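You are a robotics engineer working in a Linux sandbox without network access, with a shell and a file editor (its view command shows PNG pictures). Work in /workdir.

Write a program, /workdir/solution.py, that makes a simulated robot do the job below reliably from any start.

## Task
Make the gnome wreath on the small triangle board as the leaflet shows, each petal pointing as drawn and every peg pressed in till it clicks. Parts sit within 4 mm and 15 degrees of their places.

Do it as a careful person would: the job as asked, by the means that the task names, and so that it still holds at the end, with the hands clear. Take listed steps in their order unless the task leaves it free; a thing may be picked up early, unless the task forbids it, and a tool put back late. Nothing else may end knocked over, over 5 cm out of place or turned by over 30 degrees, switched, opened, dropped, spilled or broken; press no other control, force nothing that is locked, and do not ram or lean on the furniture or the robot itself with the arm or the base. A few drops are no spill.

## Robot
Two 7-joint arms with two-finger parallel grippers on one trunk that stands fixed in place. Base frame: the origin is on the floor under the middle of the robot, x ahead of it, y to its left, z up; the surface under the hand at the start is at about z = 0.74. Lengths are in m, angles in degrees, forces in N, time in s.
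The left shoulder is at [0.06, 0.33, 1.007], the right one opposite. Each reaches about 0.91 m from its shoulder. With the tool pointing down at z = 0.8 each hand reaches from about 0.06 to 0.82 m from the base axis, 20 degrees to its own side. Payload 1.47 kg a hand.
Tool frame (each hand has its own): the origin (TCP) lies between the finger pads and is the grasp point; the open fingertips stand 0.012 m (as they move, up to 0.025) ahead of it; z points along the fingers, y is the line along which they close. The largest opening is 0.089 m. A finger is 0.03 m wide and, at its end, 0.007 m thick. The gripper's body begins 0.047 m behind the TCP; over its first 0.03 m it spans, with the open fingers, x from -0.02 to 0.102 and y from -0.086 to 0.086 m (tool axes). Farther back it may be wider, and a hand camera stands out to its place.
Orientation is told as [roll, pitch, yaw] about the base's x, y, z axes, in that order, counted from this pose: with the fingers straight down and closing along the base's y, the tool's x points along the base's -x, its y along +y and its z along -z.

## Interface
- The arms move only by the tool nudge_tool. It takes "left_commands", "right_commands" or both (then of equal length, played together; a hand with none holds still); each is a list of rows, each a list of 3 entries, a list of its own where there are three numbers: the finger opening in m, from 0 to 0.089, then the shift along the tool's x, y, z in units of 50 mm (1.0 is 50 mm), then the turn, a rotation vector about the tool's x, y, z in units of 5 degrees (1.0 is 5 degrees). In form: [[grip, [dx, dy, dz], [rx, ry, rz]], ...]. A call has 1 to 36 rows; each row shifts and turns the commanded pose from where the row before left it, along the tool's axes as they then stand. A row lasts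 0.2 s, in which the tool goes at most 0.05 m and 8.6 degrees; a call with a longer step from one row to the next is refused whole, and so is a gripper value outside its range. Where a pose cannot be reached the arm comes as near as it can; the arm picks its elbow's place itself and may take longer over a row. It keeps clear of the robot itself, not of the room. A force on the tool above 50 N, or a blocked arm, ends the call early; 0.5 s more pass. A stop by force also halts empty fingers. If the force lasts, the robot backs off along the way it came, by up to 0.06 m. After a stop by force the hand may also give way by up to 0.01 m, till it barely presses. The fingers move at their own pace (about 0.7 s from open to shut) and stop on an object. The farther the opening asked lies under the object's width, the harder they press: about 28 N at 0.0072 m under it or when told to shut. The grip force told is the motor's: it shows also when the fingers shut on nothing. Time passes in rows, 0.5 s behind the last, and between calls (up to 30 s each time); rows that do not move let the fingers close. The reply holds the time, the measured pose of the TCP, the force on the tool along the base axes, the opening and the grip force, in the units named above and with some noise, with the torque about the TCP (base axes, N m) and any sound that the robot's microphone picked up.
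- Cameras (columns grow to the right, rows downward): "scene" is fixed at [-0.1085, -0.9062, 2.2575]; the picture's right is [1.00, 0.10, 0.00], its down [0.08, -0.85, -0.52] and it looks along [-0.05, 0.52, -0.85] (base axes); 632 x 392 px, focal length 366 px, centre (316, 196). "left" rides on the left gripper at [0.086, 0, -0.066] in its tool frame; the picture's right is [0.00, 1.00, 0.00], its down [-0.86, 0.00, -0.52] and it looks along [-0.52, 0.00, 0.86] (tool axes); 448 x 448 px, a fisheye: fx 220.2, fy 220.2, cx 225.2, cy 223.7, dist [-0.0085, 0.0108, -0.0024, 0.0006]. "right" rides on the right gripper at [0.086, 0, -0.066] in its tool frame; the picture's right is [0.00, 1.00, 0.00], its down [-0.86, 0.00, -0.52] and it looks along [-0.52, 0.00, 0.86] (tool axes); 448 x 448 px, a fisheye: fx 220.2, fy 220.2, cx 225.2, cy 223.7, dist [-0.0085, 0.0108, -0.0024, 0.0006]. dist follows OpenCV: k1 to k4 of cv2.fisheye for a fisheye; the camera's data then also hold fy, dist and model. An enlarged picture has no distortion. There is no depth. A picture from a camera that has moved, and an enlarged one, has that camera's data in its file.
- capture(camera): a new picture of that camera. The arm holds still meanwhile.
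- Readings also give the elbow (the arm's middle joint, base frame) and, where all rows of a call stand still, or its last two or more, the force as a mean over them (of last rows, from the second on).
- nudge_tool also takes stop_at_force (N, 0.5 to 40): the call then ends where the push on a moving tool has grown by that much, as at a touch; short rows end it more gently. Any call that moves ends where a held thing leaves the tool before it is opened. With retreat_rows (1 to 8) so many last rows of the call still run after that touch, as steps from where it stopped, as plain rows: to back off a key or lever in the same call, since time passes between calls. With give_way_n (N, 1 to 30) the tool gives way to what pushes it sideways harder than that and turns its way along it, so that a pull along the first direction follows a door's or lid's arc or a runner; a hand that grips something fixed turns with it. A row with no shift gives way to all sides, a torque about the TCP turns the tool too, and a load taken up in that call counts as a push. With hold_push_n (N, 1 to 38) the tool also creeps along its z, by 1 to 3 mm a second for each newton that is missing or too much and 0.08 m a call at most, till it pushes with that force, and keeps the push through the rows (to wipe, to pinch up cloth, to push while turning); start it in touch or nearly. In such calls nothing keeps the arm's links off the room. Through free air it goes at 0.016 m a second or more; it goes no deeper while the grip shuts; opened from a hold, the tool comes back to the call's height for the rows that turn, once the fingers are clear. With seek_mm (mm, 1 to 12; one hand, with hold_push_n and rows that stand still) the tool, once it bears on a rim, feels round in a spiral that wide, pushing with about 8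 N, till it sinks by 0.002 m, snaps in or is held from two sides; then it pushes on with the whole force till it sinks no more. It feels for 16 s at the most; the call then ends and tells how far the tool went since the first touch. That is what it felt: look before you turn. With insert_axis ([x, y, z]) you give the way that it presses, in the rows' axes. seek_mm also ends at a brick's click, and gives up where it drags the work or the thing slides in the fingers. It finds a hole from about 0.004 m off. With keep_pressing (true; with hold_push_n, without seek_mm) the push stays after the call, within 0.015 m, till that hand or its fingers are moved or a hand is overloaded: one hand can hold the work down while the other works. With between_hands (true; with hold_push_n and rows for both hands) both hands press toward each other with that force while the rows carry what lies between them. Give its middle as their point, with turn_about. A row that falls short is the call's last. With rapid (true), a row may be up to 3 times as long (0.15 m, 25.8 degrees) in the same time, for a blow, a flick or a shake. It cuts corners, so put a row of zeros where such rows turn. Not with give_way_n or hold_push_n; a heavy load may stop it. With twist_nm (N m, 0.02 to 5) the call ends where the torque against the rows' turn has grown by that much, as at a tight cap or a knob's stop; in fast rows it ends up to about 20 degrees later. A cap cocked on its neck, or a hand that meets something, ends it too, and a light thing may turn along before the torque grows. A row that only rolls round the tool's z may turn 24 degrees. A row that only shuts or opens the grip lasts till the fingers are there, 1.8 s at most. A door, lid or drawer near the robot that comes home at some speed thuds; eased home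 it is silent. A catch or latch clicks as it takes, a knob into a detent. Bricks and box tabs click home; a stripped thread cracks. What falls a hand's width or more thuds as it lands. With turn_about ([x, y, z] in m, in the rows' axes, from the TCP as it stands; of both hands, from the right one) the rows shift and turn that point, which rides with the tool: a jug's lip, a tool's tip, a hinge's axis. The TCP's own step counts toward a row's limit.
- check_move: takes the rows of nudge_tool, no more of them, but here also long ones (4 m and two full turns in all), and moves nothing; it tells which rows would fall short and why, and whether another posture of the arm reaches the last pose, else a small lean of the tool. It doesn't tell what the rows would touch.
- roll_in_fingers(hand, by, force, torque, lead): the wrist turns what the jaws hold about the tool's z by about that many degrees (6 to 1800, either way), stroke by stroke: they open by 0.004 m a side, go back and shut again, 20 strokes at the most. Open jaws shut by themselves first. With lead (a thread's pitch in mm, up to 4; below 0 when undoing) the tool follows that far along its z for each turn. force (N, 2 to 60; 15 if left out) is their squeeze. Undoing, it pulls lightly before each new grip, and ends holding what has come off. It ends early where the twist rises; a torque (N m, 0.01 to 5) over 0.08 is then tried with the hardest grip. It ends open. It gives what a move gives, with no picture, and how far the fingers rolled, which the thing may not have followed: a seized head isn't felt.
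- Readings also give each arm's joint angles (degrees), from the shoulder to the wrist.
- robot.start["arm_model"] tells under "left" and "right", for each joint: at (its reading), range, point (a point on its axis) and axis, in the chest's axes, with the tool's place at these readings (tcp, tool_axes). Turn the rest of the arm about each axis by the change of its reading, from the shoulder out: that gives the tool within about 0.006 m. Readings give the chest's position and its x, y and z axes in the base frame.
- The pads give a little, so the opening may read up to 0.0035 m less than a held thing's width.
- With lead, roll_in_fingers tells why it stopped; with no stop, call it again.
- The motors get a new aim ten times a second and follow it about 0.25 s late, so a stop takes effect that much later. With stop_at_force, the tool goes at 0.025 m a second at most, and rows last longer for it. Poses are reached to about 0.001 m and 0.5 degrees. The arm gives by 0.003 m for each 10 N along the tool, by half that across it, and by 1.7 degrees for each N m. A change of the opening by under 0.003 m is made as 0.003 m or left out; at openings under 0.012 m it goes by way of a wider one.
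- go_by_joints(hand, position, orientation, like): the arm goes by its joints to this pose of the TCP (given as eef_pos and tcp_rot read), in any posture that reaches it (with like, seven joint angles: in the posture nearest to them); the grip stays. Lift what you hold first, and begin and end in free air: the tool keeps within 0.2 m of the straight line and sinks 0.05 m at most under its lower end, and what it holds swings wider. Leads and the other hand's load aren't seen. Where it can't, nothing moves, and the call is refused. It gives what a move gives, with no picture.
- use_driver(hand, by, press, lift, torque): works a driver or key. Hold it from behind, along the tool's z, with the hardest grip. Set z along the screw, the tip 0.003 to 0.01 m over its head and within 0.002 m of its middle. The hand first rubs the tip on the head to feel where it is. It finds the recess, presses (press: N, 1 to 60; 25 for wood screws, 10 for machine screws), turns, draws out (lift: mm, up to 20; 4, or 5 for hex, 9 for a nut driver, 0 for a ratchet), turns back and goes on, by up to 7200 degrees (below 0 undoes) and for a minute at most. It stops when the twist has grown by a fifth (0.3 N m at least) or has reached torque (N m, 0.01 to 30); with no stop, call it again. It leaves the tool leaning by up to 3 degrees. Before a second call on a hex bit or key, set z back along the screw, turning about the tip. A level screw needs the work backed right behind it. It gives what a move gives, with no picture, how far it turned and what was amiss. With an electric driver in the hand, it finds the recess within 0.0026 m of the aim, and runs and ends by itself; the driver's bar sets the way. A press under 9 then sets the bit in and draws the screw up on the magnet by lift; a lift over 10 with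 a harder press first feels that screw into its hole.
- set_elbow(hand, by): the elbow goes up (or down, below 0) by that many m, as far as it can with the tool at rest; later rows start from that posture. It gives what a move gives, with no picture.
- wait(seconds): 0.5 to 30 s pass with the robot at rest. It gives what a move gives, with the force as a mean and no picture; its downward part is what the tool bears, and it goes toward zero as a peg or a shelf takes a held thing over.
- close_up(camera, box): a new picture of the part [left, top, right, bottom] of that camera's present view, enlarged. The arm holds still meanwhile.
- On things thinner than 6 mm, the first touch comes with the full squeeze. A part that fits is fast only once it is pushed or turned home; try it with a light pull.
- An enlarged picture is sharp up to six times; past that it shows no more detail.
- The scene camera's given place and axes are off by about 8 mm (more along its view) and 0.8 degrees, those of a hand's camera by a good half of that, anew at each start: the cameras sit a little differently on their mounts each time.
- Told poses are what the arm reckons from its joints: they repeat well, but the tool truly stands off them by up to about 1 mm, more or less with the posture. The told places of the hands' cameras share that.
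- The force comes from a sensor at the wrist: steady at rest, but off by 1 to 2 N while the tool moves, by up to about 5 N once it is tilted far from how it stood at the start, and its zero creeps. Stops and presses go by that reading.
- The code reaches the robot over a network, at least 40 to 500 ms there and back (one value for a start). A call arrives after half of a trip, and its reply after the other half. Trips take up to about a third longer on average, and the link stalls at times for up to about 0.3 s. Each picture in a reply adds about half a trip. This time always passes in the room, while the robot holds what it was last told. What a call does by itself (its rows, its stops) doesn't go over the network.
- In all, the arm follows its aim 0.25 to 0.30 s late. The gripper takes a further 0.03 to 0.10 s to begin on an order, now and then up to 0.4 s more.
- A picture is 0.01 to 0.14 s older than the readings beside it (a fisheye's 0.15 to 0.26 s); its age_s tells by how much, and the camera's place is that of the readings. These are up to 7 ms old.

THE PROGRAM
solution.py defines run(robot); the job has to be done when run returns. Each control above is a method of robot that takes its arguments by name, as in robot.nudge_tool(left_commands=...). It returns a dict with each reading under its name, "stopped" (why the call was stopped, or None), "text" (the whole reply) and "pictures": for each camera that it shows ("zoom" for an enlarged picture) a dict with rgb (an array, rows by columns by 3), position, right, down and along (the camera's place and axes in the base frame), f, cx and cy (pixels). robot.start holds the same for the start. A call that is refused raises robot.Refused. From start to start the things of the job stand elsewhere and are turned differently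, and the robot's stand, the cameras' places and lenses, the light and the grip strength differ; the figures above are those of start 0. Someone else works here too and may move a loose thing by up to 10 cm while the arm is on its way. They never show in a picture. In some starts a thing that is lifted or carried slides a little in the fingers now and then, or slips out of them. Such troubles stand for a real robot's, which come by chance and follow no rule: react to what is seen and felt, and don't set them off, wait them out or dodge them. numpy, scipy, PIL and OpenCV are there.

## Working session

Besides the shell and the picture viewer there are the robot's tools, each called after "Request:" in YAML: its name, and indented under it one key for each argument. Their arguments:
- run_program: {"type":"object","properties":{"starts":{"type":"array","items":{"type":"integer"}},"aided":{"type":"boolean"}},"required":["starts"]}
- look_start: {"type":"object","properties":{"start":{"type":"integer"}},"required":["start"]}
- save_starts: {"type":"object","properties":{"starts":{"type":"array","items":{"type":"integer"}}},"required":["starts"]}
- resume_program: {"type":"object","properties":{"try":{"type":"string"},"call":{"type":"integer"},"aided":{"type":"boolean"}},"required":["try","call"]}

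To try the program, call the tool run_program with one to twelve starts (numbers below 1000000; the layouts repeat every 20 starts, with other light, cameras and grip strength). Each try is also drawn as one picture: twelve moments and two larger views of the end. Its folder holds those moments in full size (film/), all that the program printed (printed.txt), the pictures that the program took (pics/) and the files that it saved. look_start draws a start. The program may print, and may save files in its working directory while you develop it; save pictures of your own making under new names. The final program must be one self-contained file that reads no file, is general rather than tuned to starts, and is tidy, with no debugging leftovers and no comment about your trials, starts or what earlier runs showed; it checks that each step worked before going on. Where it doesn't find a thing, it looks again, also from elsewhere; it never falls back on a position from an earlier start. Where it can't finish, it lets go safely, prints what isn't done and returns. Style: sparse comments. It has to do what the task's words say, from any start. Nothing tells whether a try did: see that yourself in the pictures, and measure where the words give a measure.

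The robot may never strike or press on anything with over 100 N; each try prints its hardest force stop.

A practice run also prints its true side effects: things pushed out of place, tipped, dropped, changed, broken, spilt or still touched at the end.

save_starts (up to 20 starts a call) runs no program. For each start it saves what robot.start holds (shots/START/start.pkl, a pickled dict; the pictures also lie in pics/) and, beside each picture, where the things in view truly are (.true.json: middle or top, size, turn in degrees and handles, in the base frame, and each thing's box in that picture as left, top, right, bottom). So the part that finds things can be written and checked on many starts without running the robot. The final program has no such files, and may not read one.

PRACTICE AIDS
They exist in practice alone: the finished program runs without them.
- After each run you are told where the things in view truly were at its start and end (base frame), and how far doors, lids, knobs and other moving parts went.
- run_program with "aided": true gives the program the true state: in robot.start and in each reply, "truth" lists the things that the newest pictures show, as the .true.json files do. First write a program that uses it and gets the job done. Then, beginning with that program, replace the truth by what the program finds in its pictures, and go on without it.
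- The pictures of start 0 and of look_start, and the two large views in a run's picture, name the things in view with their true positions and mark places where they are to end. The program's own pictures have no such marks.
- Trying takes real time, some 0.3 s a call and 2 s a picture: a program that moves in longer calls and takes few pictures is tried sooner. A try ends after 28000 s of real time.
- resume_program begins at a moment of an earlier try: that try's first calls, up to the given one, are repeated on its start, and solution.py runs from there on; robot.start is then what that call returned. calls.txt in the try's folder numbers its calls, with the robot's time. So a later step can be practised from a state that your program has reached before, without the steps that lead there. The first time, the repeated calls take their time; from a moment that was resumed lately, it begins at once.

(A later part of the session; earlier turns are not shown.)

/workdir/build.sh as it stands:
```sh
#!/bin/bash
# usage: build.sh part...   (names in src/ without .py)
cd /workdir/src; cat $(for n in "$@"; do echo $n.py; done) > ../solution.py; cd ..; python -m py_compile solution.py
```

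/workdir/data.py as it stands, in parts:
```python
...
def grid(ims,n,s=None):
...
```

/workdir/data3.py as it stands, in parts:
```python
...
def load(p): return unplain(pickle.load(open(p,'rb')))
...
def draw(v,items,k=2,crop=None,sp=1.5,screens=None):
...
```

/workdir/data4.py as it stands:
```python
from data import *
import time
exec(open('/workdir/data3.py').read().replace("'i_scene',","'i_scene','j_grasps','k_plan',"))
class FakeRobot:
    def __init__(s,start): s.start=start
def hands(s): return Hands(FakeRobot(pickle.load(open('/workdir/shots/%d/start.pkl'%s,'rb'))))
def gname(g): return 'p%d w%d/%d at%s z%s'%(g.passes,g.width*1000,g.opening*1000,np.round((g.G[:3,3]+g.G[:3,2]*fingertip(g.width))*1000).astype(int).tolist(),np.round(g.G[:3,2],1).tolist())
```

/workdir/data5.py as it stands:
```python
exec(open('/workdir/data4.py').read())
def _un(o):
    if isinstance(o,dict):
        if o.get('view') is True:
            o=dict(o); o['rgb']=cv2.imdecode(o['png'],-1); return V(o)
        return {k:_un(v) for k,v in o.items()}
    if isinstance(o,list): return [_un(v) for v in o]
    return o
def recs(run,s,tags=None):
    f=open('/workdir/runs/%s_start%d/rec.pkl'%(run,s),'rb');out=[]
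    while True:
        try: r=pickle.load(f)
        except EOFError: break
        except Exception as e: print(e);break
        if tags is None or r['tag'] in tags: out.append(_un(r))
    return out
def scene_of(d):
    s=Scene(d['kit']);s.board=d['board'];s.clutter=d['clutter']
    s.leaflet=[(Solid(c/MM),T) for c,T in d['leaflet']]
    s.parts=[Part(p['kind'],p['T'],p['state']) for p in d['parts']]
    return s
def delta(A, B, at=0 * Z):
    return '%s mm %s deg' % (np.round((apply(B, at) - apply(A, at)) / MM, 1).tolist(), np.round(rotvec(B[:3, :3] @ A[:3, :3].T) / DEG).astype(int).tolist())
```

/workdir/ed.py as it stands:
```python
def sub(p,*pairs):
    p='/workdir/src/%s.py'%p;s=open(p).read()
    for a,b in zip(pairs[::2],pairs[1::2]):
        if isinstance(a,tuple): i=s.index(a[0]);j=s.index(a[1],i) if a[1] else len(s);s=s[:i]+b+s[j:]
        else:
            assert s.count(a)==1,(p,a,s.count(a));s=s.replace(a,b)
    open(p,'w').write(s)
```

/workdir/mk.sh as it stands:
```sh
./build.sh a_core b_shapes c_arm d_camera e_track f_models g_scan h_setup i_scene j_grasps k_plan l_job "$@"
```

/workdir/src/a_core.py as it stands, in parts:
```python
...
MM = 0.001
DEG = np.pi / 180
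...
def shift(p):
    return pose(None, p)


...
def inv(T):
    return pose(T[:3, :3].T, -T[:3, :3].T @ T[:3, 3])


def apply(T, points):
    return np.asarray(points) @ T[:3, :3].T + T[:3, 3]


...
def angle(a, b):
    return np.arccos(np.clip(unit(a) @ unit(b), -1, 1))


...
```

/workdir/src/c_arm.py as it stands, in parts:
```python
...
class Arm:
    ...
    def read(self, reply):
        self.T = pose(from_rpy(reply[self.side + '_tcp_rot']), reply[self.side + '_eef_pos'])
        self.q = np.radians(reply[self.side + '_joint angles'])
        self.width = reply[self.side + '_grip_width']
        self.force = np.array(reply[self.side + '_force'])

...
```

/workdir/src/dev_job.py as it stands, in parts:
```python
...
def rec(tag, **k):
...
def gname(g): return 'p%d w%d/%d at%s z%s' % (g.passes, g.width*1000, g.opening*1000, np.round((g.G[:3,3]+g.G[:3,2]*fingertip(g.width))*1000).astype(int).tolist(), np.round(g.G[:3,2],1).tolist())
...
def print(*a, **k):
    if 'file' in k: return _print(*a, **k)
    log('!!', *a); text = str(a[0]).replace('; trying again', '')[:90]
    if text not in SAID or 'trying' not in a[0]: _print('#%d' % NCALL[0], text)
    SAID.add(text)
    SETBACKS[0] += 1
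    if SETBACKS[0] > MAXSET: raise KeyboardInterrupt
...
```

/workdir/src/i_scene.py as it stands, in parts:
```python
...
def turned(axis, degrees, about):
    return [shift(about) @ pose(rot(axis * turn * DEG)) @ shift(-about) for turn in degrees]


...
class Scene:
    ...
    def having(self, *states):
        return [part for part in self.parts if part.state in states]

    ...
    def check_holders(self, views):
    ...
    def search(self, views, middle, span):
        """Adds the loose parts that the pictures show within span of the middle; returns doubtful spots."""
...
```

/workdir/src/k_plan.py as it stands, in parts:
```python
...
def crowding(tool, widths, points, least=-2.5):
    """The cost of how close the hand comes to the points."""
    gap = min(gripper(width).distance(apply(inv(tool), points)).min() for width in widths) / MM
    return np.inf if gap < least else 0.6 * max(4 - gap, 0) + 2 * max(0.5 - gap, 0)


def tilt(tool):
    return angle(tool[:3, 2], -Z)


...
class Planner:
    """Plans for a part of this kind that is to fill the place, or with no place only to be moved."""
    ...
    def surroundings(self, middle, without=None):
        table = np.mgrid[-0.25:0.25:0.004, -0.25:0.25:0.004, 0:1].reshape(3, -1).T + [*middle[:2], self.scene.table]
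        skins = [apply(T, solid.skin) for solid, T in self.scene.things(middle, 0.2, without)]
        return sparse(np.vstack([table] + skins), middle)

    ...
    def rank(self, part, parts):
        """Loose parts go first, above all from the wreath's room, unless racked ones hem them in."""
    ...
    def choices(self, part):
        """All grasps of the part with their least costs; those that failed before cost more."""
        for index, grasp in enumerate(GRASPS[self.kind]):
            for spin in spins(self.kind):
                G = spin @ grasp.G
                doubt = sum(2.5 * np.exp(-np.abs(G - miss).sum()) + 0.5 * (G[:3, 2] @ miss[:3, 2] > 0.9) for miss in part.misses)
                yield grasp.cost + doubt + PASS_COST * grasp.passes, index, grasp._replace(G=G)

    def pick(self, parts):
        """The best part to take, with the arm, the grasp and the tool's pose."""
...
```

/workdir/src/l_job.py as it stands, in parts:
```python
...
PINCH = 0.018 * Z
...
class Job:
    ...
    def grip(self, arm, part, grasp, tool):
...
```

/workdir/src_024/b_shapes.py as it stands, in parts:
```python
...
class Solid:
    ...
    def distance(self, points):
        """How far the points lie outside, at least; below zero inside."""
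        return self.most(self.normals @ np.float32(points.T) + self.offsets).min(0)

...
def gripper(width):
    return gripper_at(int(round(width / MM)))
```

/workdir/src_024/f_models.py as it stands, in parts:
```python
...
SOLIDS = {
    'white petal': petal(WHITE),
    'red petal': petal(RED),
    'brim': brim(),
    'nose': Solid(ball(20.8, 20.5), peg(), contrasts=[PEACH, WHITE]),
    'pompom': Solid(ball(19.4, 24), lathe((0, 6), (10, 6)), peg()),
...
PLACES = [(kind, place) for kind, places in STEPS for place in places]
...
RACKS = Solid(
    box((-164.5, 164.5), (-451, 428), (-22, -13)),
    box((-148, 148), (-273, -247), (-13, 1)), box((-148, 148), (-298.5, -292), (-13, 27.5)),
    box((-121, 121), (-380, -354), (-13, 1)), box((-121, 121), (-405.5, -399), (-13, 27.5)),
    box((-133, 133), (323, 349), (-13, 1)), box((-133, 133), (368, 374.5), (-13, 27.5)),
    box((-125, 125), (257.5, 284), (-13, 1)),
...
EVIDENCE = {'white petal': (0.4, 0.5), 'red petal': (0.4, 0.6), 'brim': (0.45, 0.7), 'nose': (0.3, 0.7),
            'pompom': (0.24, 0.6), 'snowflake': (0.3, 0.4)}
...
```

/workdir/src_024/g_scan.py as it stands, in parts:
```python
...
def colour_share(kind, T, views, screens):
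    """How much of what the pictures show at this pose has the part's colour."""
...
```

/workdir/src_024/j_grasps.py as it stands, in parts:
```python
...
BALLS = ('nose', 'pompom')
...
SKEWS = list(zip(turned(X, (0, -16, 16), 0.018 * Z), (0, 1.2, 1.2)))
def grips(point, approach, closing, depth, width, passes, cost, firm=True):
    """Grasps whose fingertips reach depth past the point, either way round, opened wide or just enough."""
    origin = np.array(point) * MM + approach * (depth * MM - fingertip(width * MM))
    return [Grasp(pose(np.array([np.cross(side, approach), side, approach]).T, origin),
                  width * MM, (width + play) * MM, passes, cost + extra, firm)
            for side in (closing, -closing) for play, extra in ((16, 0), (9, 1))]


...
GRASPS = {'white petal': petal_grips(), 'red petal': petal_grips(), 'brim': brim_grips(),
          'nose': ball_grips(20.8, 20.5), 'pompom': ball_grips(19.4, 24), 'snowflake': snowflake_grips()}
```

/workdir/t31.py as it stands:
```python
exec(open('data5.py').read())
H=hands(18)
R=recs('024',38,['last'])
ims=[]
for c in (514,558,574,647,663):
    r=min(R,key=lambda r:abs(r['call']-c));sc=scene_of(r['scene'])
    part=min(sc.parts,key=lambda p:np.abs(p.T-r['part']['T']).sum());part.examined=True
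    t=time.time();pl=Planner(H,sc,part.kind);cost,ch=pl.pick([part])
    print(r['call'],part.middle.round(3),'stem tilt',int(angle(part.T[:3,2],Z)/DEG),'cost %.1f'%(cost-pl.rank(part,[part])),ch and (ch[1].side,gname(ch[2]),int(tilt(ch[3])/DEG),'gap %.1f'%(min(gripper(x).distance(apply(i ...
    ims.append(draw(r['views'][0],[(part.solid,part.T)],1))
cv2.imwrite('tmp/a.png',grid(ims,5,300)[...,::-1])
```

```bash
cd /workdir && cat > t32.py <<'EOF'
exec(open('data5.py').read())
H=hands(18)
R=recs('024',38,['last'])
ims=[]
for c in (514,558,574,663):
    r=min(R,key=lambda r:abs(r['call']-c));sc=scene_of(r['scene'])
    part=min(sc.parts,key=lambda p:np.abs(p.T-r['part']['T']).sum());part.examined=True
    pl=Planner(H,sc,part.kind);pts=pl.surroundings(part.middle,part);out=[]
    for cost,index,g in pl.choices(part):
        for sk,ex in SKEWS:
            for back in (0,3,6):
                tool=part.T@g.G@sk@shift(-back*MM*Z)
                if tilt(tool)>62*DEG: continue
                d=np.minimum(*[gripper(x).distance(apply(inv(tool),pts)) for x in (g.width,g.opening)])/MM
                k=d.argmin()
                out.append((back,-d[k],gname(g),int(tilt(tool)/DEG),ex,(apply(inv(tool),pts[k])/MM).round().tolist(),round((pts[k][2]-sc.table)/MM)))
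    print(c,'foot',(part.T[:3,3]-sc.table*Z).round(3),'stem',part.T[:3,2].round(2),'Y',part.T[:3,1].round(2))
    for back in (0,3,6):
        for o in sorted([o for o in out if o[0]==back])[:3]: print('  ',o[0],'%.1f'%-o[1],*o[2:])
    ims.append(draw(r['views'][0],[(part.solid,part.T),(RACKS,sc.kit,(255,0,0)),(*sc.leaflet[0],(0,0,255))],1))
cv2.imwrite('tmp/a.png',grid(ims,4,380)[...,::-1])
EOF
export OMP_NUM_THREADS=1 OPENBLAS_NUM_THREADS=1; timeout 500 python3 t32.py
```

```text
514 foot [ 0.569 -0.079  0.007] stem [-0.4   0.66  0.64] Y [-0.63  0.3  -0.71]
   0 -3.7 p0 w17/26 at[-2, 0, 6] z[0.3, 0.0, -0.9] 29 1.2 [-9.0, 17.0, 16.0] 9
   0 -3.7 p0 w17/26 at[-2, 0, 6] z[0.3, 0.0, -0.9] 29 1.2 [9.0, -17.0, 16.0] 9
   0 -3.7 p0 w17/26 at[-5, 0, 6] z[0.0, 0.0, -1.0] 36 1.2 [-6.0, -17.0, 19.0] 9
   3 -3.4 p0 w17/33 at[-2, 0, 6] z[0.3, 0.0, -0.9] 29 1.2 [-9.0, 21.0, 17.0] 9
   3 -3.4 p0 w17/33 at[-2, 0, 6] z[0.3, 0.0, -0.9] 29 1.2 [9.0, -21.0, 17.0] 9
   3 -3.5 p0 w17/33 at[-5, 0, 6] z[0.0, 0.0, -1.0] 36 1.2 [-10.0, -21.0, 21.0] 9
   6 -3.0 p0 w17/26 at[-2, 0, 6] z[0.3, 0.0, -0.9] 29 1.2 [-12.0, 18.0, 22.0] 9
   6 -3.0 p0 w17/26 at[-2, 0, 6] z[0.3, 0.0, -0.9] 29 1.2 [12.0, -18.0, 22.0] 9
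   6 -3.4 p0 w17/33 at[-5, 0, 6] z[0.0, 0.0, -1.0] 36 1.2 [-1.0, 20.0, 20.0] 9
558 foot [ 0.458 -0.44   0.017] stem [ 0.61 -0.2   0.77] Y [-0.21  0.89  0.4 ]
   0 -3.1 p0 w17/26 at[-2, 0, 6] z[0.3, 0.0, -0.9] 14 1.2 [-7.0, -16.0, 20.0] 23
   0 -3.1 p0 w17/26 at[-2, 0, 6] z[0.3, 0.0, -0.9] 14 1.2 [7.0, 16.0, 20.0] 23
   0 -3.3 p0 w17/33 at[-5, 0, 6] z[0.0, 0.0, -1.0] 31 1.2 [-12.0, -20.0, 14.0] 23
   3 -2.2 p0 w17/26 at[2, 0, 8] z[0.6, 0.0, -0.8] 9 1.2 [-13.0, 14.0, 23.0] 23
   3 -2.2 p0 w17/26 at[2, 0, 8] z[0.6, 0.0, -0.8] 9 1.2 [13.0, -14.0, 23.0] 23
   3 -2.2 p0 w17/26 at[-2, 0, 6] z[0.3, 0.0, -0.9] 14 1.2 [-9.0, -18.0, 23.0] 23
   6 0.4 p0 w17/26 at[2, 0, 8] z[0.6, 0.0, -0.8] 9 1.2 [-16.0, 17.0, 25.0] 23
   6 0.4 p0 w17/26 at[2, 0, 8] z[0.6, 0.0, -0.8] 9 1.2 [16.0, -17.0, 25.0] 23
   6 0.1 p0 w17/33 at[2, 0, 8] z[0.6, 0.0, -0.8] 9 1.2 [-16.0, 21.0, 24.0] 23
574 foot [ 0.594 -0.425  0.023] stem [-0.27 -0.23 -0.93] Y [-0.94  0.29  0.2 ]
   0 -2.6 p2 w17/26 at[-5, 0, 10] z[-0.7, 0.0, 0.7] 38 1.2 [-13.0, 12.0, 22.0] 25
   0 -2.6 p2 w17/33 at[-5, 0, 10] z[-0.7, 0.0, 0.7] 38 1.2 [-13.0, 12.0, 22.0] 25
   0 -3.2 p2 w17/26 at[-5, 0, 10] z[-0.7, 0.0, 0.7] 29 0 [-13.0, 12.0, 19.0] 25
   3 -1.4 p1 w43/52 at[44, 0, 36] z[-0.4, 0.0, 0.9] 13 0 [14.0, -25.0, 22.0] 0
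   3 -1.4 p1 w43/59 at[44, 0, 36] z[-0.4, 0.0, 0.9] 13 0 [14.0, -25.0, 22.0] 0
   3 -1.6 p2 w17/26 at[-5, 0, 10] z[-0.7, 0.0, 0.7] 38 1.2 [-14.0, 12.0, 23.0] 28
   6 0.8 p1 w43/52 at[44, 0, 36] z[-0.4, 0.0, 0.9] 13 0 [16.0, -30.0, 24.0] 0
   6 0.8 p1 w43/59 at[44, 0, 36] z[-0.4, 0.0, 0.9] 13 0 [16.0, -30.0, 24.0] 0
   6 -0.6 p2 w17/26 at[-5, 0, 10] z[-0.7, 0.0, 0.7] 38 1.2 [-15.0, 13.0, 24.0] 30
663 foot [ 0.575 -0.08   0.007] stem [-0.41  0.6   0.69] Y [-0.73  0.23 -0.64]
   0 -3.1 p0 w17/26 at[-5, 0, 6] z[0.0, 0.0, -1.0] 33 1.2 [-7.0, -17.0, 22.0] 9
   0 -3.1 p0 w17/26 at[-5, 0, 6] z[0.0, 0.0, -1.0] 33 1.2 [7.0, 17.0, 22.0] 9
   0 -3.4 p0 w17/26 at[2, 0, 8] z[0.6, 0.0, -0.8] 26 1.2 [-4.0, -16.0, 21.0] 6
   3 -2.7 p0 w17/26 at[-5, 0, 6] z[0.0, 0.0, -1.0] 33 1.2 [-3.0, 18.0, 20.0] 9
   3 -2.7 p0 w17/26 at[-5, 0, 6] z[0.0, 0.0, -1.0] 33 1.2 [3.0, -18.0, 20.0] 9
   3 -3.0 p0 w17/26 at[2, 0, 8] z[0.6, 0.0, -0.8] 26 1.2 [-5.0, -16.0, 21.0] 9
   6 -1.4 p0 w17/26 at[-2, 0, 6] z[0.3, 0.0, -0.9] 24 1.2 [-10.0, 19.0, 23.0] 9
   6 -1.4 p0 w17/26 at[-2, 0, 6] z[0.3, 0.0, -0.9] 24 1.2 [10.0, -19.0, 23.0] 9
   6 -1.4 p0 w17/26 at[-5, 0, 6] z[0.0, 0.0, -1.0] 33 1.2 [-3.0, 18.0, 23.0] 9
```

View /workdir/tmp/a.png

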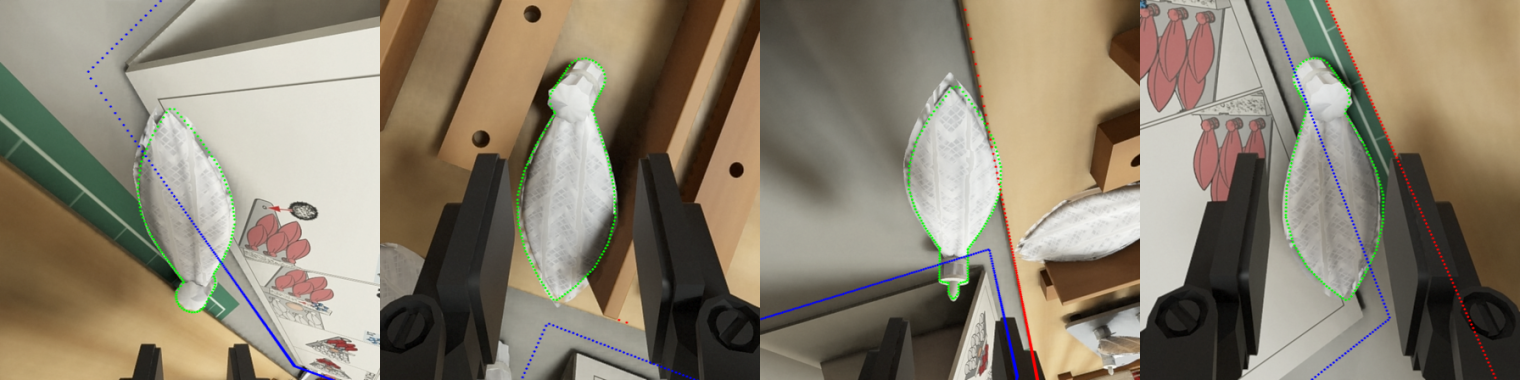

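```bash
cd /workdir && python3 - <<'EOF'
from ed import sub
sub('j_grasps',
"'G width opening passes cost firm'","'G width opening depth passes cost firm'",
"(width + play) * MM, passes,","(width + play) * MM, depth * MM, passes,",
("# Small tilts of a grasp","def grips("),
'''PINCH = 0.018 * Z

# Tilts of a grasp that the closing fingers take out again, and shallower reaches, with their costs.
SKEWS = list(zip(turned(X, (0, -16, 16, -32, 32), PINCH), (0, 1.2, 1.2, 4, 4)))
SHORTFALLS = [(0, 0), (3.5 * MM, 2), (7 * MM, 5)]


def variants(part, grasp):
    """Tool poses that give much the same grasp of the part, with their costs."""
    loose = part.state == 'loose'
    return [(part.T @ grasp.G @ skew @ shift(-back * Z), cost + extra)
            for skew, cost in SKEWS[:1 if part.kind in BALLS else 5 if loose else 3]
            for back, extra in SHORTFALLS[:3 if loose else 1] if back <= grasp.depth]


''')
sub('k_plan',
'''                for skew, extra in SKEWS[:1] if self.kind in BALLS else SKEWS:
                    tool = part.T @ grasp.G @ skew
''','''                for tool, extra in variants(part, grasp):
''',
'''            cost += crowding(tool, (grasp.width, grasp.opening), points)
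            if cost < limit:
''','''            cost += crowding(tool, (grasp.width, grasp.opening), points)
            if cost < limit:
                cost += max(-2 * gripper(grasp.opening).distance(apply(inv(tool) @ part.T, part.solid.skin)).min() / MM, 0) ** 2
''')
sub('l_job',"PINCH = 0.018 * Z\n","",
"self.grip(arm, part, grasp, part.T @ G)","self.grip(arm, part, grasp, part.T @ grasp.G)",
"        arm.part, arm.grasp = part, grasp._replace(G=grasp.G @ shift((inv(tool) @ arm.T)[:3, 3] * [1, 0, 1]))\n",
"        offset = apply(inv(tool) @ arm.T, PINCH) - PINCH\n        arm.part, arm.grasp = part, grasp._replace(G=grasp.G @ shift(offset * [1, 0, 1]))\n")
EOF
cat > t33.py <<'EOF'
exec(open('data5.py').read())
for kind,G in GRASPS.items():
    if kind=='red petal': continue
    res={}
    for g in G:
        d=[gripper(g.opening).distance(apply(inv(g.G@sk),SOLIDS[kind].skin)).min()/MM for sk,_ in SKEWS]
        res.setdefault((g.passes,round(g.width*1000),round(g.opening*1000)),[]).append([d[0],min(d[1:3]),min(d[3:])])
    for k,v in res.items(): print(kind,k,len(v),np.min(v,0).round(1),np.median(v,0).round(1))
EOF
export OMP_NUM_THREADS=1 OPENBLAS_NUM_THREADS=1; timeout 500 python3 t33.py; sed -i "s/int(tilt(ch\[3\])\/DEG),/int(tilt(ch[3])\/DEG),delta(part.T@ch[2].G,ch[3],PINCH),/" t31.py;  timeout 500 python3 t31.py
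```

```text
white petal (1, 6, 22) 8 [ 2.5  0.2 -1.9] [ 2.5  0.5 -1.8]
white petal (1, 6, 15) 8 [ 1.3 -1.4 -3.7] [ 1.3 -1.4 -3.6]
white petal (0, 25, 41) 2 [5.  3.9 3.8] [5.  3.9 3.8]
white petal (0, 25, 34) 2 [3.2 2.1 1.4] [3.2 2.1 1.4]
white petal (0, 17, 33) 6 [4.3 3.1 2. ] [5.6 4.3 2.4]
white petal (0, 17, 26) 6 [ 2.1  1.2 -0.4] [ 2.7  2.  -0.2]
white petal (2, 17, 33) 14 [5.6 3.  0.8] [6.7 4.7 1.9]
white petal (2, 17, 26) 14 [ 2.9  1.2 -0.9] [ 4.5  2.1 -0.2]
white petal (1, 11, 27) 104 [  6.7  -5.4 -12.5] [9.3 5.5 0.1]
white petal (1, 11, 20) 104 [  5.8  -6.8 -11.1] [ 5.8  2.  -3.3]
white petal (1, 43, 59) 6 [8.  8.5 9.7] [ 8.   8.5 10.1]
white petal (1, 43, 52) 6 [4.5 5.  6.2] [4.5 5.  6.6]
white petal (2, 43, 59) 6 [8.  8.5 9.7] [ 8.   8.5 10.1]
white petal (2, 43, 52) 6 [4.5 5.  6.2] [4.5 5.  6.6]
brim (0, 31, 47) 18 [ 8.   2.4 -0.9] [ 8.   2.6 -0.8]
brim (0, 31, 40) 18 [ 4.5 -0.7 -3.7] [ 4.5 -0.4 -3.6]
brim (1, 31, 47) 42 [ 2.7  2.4 -0.9] [ 8.   3.2 -0.1]
brim (1, 31, 40) 42 [ 2.7 -0.7 -3.7] [ 4.5 -0.3 -3.4]
brim (1, 35, 51) 18 [ 3.7  2.5 -0.3] [6.  3.4 0.5]
brim (1, 35, 44) 18 [ 3.7 -0.5 -3.4] [ 4.5 -0.1 -3. ]
nose (0, 42, 58) 52 [8.  6.8 5.6] [8.1 7.4 6.4]
nose (0, 42, 51) 52 [4.5 3.3 2.1] [4.6 3.9 3.1]
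nose (1, 42, 58) 84 [8.  6.8 3.8] [8.1 7.5 5.9]
nose (1, 42, 51) 84 [4.5 3.3 0.7] [4.6 4.  2.4]
pompom (0, 39, 55) 52 [8.  6.  4.4] [8.  6.9 5.8]
pompom (0, 39, 48) 52 [4.5 3.3 1.7] [4.5 3.9 2.5]
pompom (1, 39, 55) 84 [7.5 4.8 0.4] [8.  6.9 5.7]
pompom (1, 39, 48) 84 [ 4.4  1.9 -3. ] [4.5 3.5 2.3]
snowflake (0, 15, 31) 4 [ 2.4 -2.9 -3.7] [ 2.4 -2.8 -3.6]
snowflake (0, 15, 24) 4 [ 2.1 -2.4 -3.7] [ 2.1 -2.4 -3.7]
snowflake (1, 6, 22) 8 [ 2.2 -2.  -3.7] [ 2.2 -2.  -3.6]
snowflake (1, 6, 15) 8 [ 2.1 -1.4 -3.5] [ 2.1 -1.4 -3.4]
snowflake (1, 44, 60) 2 [7.9 7.3 8.6] [7.9 7.3 8.6]
snowflake (1, 44, 53) 2 [4.4 3.8 5.1] [4.4 3.8 5.1]
snowflake (2, 4, 20) 2 [ 3.4  0.7 -2.5] [ 3.4  0.7 -2.5]
snowflake (2, 4, 13) 2 [ 3.4  0.7 -1.6] [ 3.4  0.7 -1.6]
514 [ 0.586 -0.04   0.748] stem tilt 50 cost 11.9 ('right', 'p0 w17/33 at[-2, 0, 6] z[0.3, 0.0, -0.9]', 13, '[-1.2, 1.1, 6.8] mm [15, 28, -2] deg', 'gap 1.1') 2.4s
558 [ 0.499 -0.428  0.753] stem tilt 39 cost 8.5 ('right', 'p0 w17/33 at[-2, 0, 6] z[0.3, 0.0, -0.9]', 14, '[0.5, 0.7, 3.4] mm [-30, -10, 7] deg', 'gap 1.8') 0.8s
575 [ 0.581 -0.465  0.756] stem tilt 159 cost 18.9 ('right', 'p1 w43/59 at[44, 0, 36] z[-0.4, 0.0, 0.9]', 13, '[0.6, -0.6, 3.4] mm [0, 0, 0] deg', 'gap -0.9') 1.0s
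647 [ 0.499 -0.428  0.752] stem tilt 39 cost 8.7 ('right', 'p0 w17/33 at[-2, 0, 6] z[0.3, 0.0, -0.9]', 14, '[0.5, 0.7, 3.4] mm [-30, -10, 7] deg', 'gap 1.4') 0.8s
665 [ 0.588 -0.04   0.747] stem tilt 46 cost 9.0 ('right', 'p0 w17/33 at[-2, 0, 6] z[0.3, 0.0, -0.9]', 9, '[-0.3, 0.5, 3.5] mm [12, 30, -3] deg', 'gap 0.7') 1.0s
```

```bash
cd /workdir && python3 - <<'EOF'
from ed import sub
sub('k_plan',"                cost += max(-2 * gripper(grasp.opening).distance(apply(inv(tool) @ part.T, part.solid.skin)).min() / MM, 0) ** 2\n",
"""                hand = gripper(grasp.opening)
                cost += 0.6 * min(hand.distance(apply(inv(tool) @ part.T, part.solid.skin)).min() / MM, 0) ** 2
""","min(0.02 * (gripper(grasp.opening).distance(","min(0.02 * (hand.distance(")
EOF
cat > t34.py <<'EOF'
exec(open('data5.py').read())
import re,sys
H=hands(18);seen=set()
for d in sorted(glob.glob('runs/024_start*')+glob.glob('runs/019_start*'))[int(sys.argv[1])::2]:
    run,s=re.match(r'runs/(\d+)_start(\d+)',d).groups();s=int(s)
    f=open(d+'/rec.pkl','rb')
    r=pickle.load(f);sc=scene_of(r['scene']);line=[]
    for part in sc.having('loose'):
        part.examined=True;t=time.time()
        place=[p for k,p in PLACES if k==part.kind][0]
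        pl=Planner(H,sc,part.kind,place);cost,ch=pl.pick([part])
        if ch is None: line.append(part.kind[:3]+' NONE');continue
        sk=angle(ch[3][:3,2],(part.T@ch[2].G)[:3,2])/DEG;bk=np.linalg.norm(apply(ch[3],PINCH)-apply(part.T@ch[2].G,PINCH))/MM
        line.append('%s %.0f p%dw%d%s%s%s'%(part.kind[:3],cost-pl.rank(part,[part]),ch[2].passes,ch[2].width*1000,' s%d'%round(sk) if sk>1 else '',' b%d'%bk if bk>1 else '',' (%ds)'%(time.time()-t) if time.time()-t>5 else ''))
    print(run,s,' | '.join(line),flush=True)
EOF
export OMP_NUM_THREADS=1 OPENBLAS_NUM_THREADS=1; timeout 550 python3 t34.py 0 > tmp/o0 2>&1 & export OMP_NUM_THREADS=1 OPENBLAS_NUM_THREADS=1; cd /workdir; timeout 550 python3 t34.py 1 > tmp/o1 2>&1; wait; cat tmp/o0 tmp/o1
```

```text
019 20 whi 5 p1w11 | whi 8 p2w17 | red 8 p2w17
019 23 whi 2 p0w17 | whi 8 p2w17 | red 17 p1w11 s32 b3 (5s)
019 25 whi 6 p1w11 s16 | whi 2 p0w17 s16 | whi 8 p2w17 | red 8 p2w17
019 31 whi 4 p1w11 | whi 8 p2w17 | red 12 p0w17 s16 b3
024 21 whi 5 p0w17 b3 | bri 6 p1w35 | nos 16 p1w41 (14s)
024 26 whi 4 p1w11 | whi 8 p2w17 | red 5 p0w17 s16
024 29 whi 4 p1w11 | whi 9 p2w17 | red 0 p0w17 | red 4 p1w11 | red 6 p1w11 s16
024 32 whi 4 p1w11 | whi 8 p2w17 | red 8 p2w17 | pom 9 p0w38 (10s)
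024 38 whi 3 p0w17 s16 | whi 5 p1w11 | whi 10 p0w17 s32 b3 | whi 16 p1w43 b3 | red 5 p1w11 | sno 0 p0w14
019 22 whi 5 p1w11 | whi 4 p1w11 | whi 9 p2w17 s16 | red 14 p1w43 b3 | red 6 p1w11
Traceback (most recent call last):
  File "/workdir/t34.py", line 7, in <module>
    r=pickle.load(f);sc=scene_of(r['scene']);line=[]
EOFError: Ran out of input
```

```bash
cd /workdir && cat > t35.py <<'EOF'
exec(open('data5.py').read())
import re,sys
_c=Scene.confirms
def conf(self,kind,fit,views,things,strictness=1.0):
    r=_c(self,kind,fit,views,things,strictness)
    if fit.score<=EVIDENCE[kind][0] and fit.trace>0.42: print('   ',kind,apply(fit.T,SOLIDS[kind].middle).round(3),'sc %.2f tr %.2f col %.2f'%(fit.score,fit.trace,colour_share(kind,fit.T,views,things)),r,flush=True)
    return r
Scene.confirms=conf
Scene.wanting=lambda s:list(SOLIDS)
for s in [21,24,26,28,29,30,32,33,38,39][int(sys.argv[1])::2]:
    f=open('runs/024_start%d/rec.pkl'%s,'rb');r=_un(pickle.load(f));old=scene_of(r['scene'])
    sc=Scene(old.kit);t=time.time();print(s,flush=True)
    sc.check_holders(r['views']);sc.search(r['views'],apply(sc.kit,[.07,0,0]),np.array([.29,.56]))
    print(s,len(old.parts),len(sc.parts),'%ds'%(time.time()-t),flush=True)
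EOF
export OMP_NUM_THREADS=1 OPENBLAS_NUM_THREADS=1; timeout 570 python3 t35.py 0 > tmp/o0 2>&1 & export OMP_NUM_THREADS=1 OPENBLAS_NUM_THREADS=1; cd /workdir; timeout 570 python3 t35.py 1 > tmp/o1 2>&1; wait; cat tmp/o0 tmp/o1
```

```text
21
    brim [0.29  0.048 0.749] sc 0.33 tr 0.44 col 0.81 False
    brim [0.262 0.327 0.75 ] sc 0.36 tr 0.49 col 0.33 False
    brim [0.306 0.536 0.761] sc 0.38 tr 0.44 col 1.00 False
21 20 20 114s
26
26 20 22 119s
29
    brim [0.209 0.414 0.743] sc 0.42 tr 0.46 col 0.92 False
    brim [ 0.161 -0.096  0.747] sc 0.37 tr 0.47 col 0.84 False
    brim [0.191 0.095 0.752] sc 0.41 tr 0.54 col 0.92 True
29 20 23 101s
32
    brim [0.242 0.086 0.752] sc 0.37 tr 0.50 col 0.80 False
    brim [ 0.256 -0.203  0.798] sc 0.44 tr 0.52 col 0.83 True
32 20 22 117s
38
    brim [0.593 0.049 0.756] sc 0.34 tr 0.44 col 0.97 False
    brim [ 0.189 -0.075  0.742] sc 0.37 tr 0.47 col 0.86 False
    brim [ 0.601 -0.012  0.743] sc 0.43 tr 0.55 col 0.97 True
    brim [ 0.203 -0.571  0.736] sc 0.38 tr 0.42 col 1.00 False
    brim [0.188 0.126 0.746] sc 0.43 tr 0.55 col 0.84 True
38 20 20 105s
24
    white petal [0.179 0.089 0.794] sc 0.34 tr 0.45 col 0.51 False
    brim [0.207 0.039 0.763] sc 0.40 tr 0.47 col 0.75 False
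    brim [0.191 0.386 0.751] sc 0.38 tr 0.48 col 0.80 False
    brim [0.191 0.242 0.751] sc 0.43 tr 0.54 col 0.80 True
24 21 22 111s
28
    brim [0.243 0.06  0.753] sc 0.37 tr 0.48 col 0.81 False
    brim [0.634 0.016 0.765] sc 0.41 tr 0.51 col 0.75 False
    brim [ 0.43  -0.482  0.759] sc 0.43 tr 0.53 col 0.08 False
    brim [0.242 0.005 0.751] sc 0.38 tr 0.51 col 0.82 False
    brim [0.243 0.085 0.753] sc 0.37 tr 0.48 col 0.80 False
    brim [0.239 0.209 0.743] sc 0.34 tr 0.45 col 0.77 False
28 20 20 118s
30
30 20 22 102s
33
    brim [0.239 0.146 0.741] sc 0.43 tr 0.55 col 0.74 True
    brim [0.239 0.191 0.742] sc 0.43 tr 0.55 col 0.76 True
    brim [ 0.252 -0.146  0.762] sc 0.41 tr 0.48 col 0.77 False
33 20 21 153s
39
    brim [0.341 0.267 0.749] sc 0.33 tr 0.44 col 0.73 False
    brim [0.353 0.065 0.762] sc 0.33 tr 0.43 col 0.73 False
    brim [0.343 0.273 0.753] sc 0.34 tr 0.46 col 0.80 False
```

```bash
cd /workdir && python3 - <<'EOF'
from ed import sub
sub('i_scene',"        return (fit.score > least_score or fit.trace > 0.51) and colour_share(kind, fit.T, views, things) > least_colour",
"""        outlined = fit.score > least_score or (kind == 'white petal' and fit.trace > 0.51)
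        return outlined and colour_share(kind, fit.T, views, things) > least_colour""")
EOF
./mk.sh dev_log dev_job && python3 -c "import ast;ast.parse(open('solution.py').read())" && python3 -m pyflakes solution.py 2>/dev/null | head; diff -r src src_024 | grep -c '^[<>]'; pgrep -af python | head
```

```text
169
```

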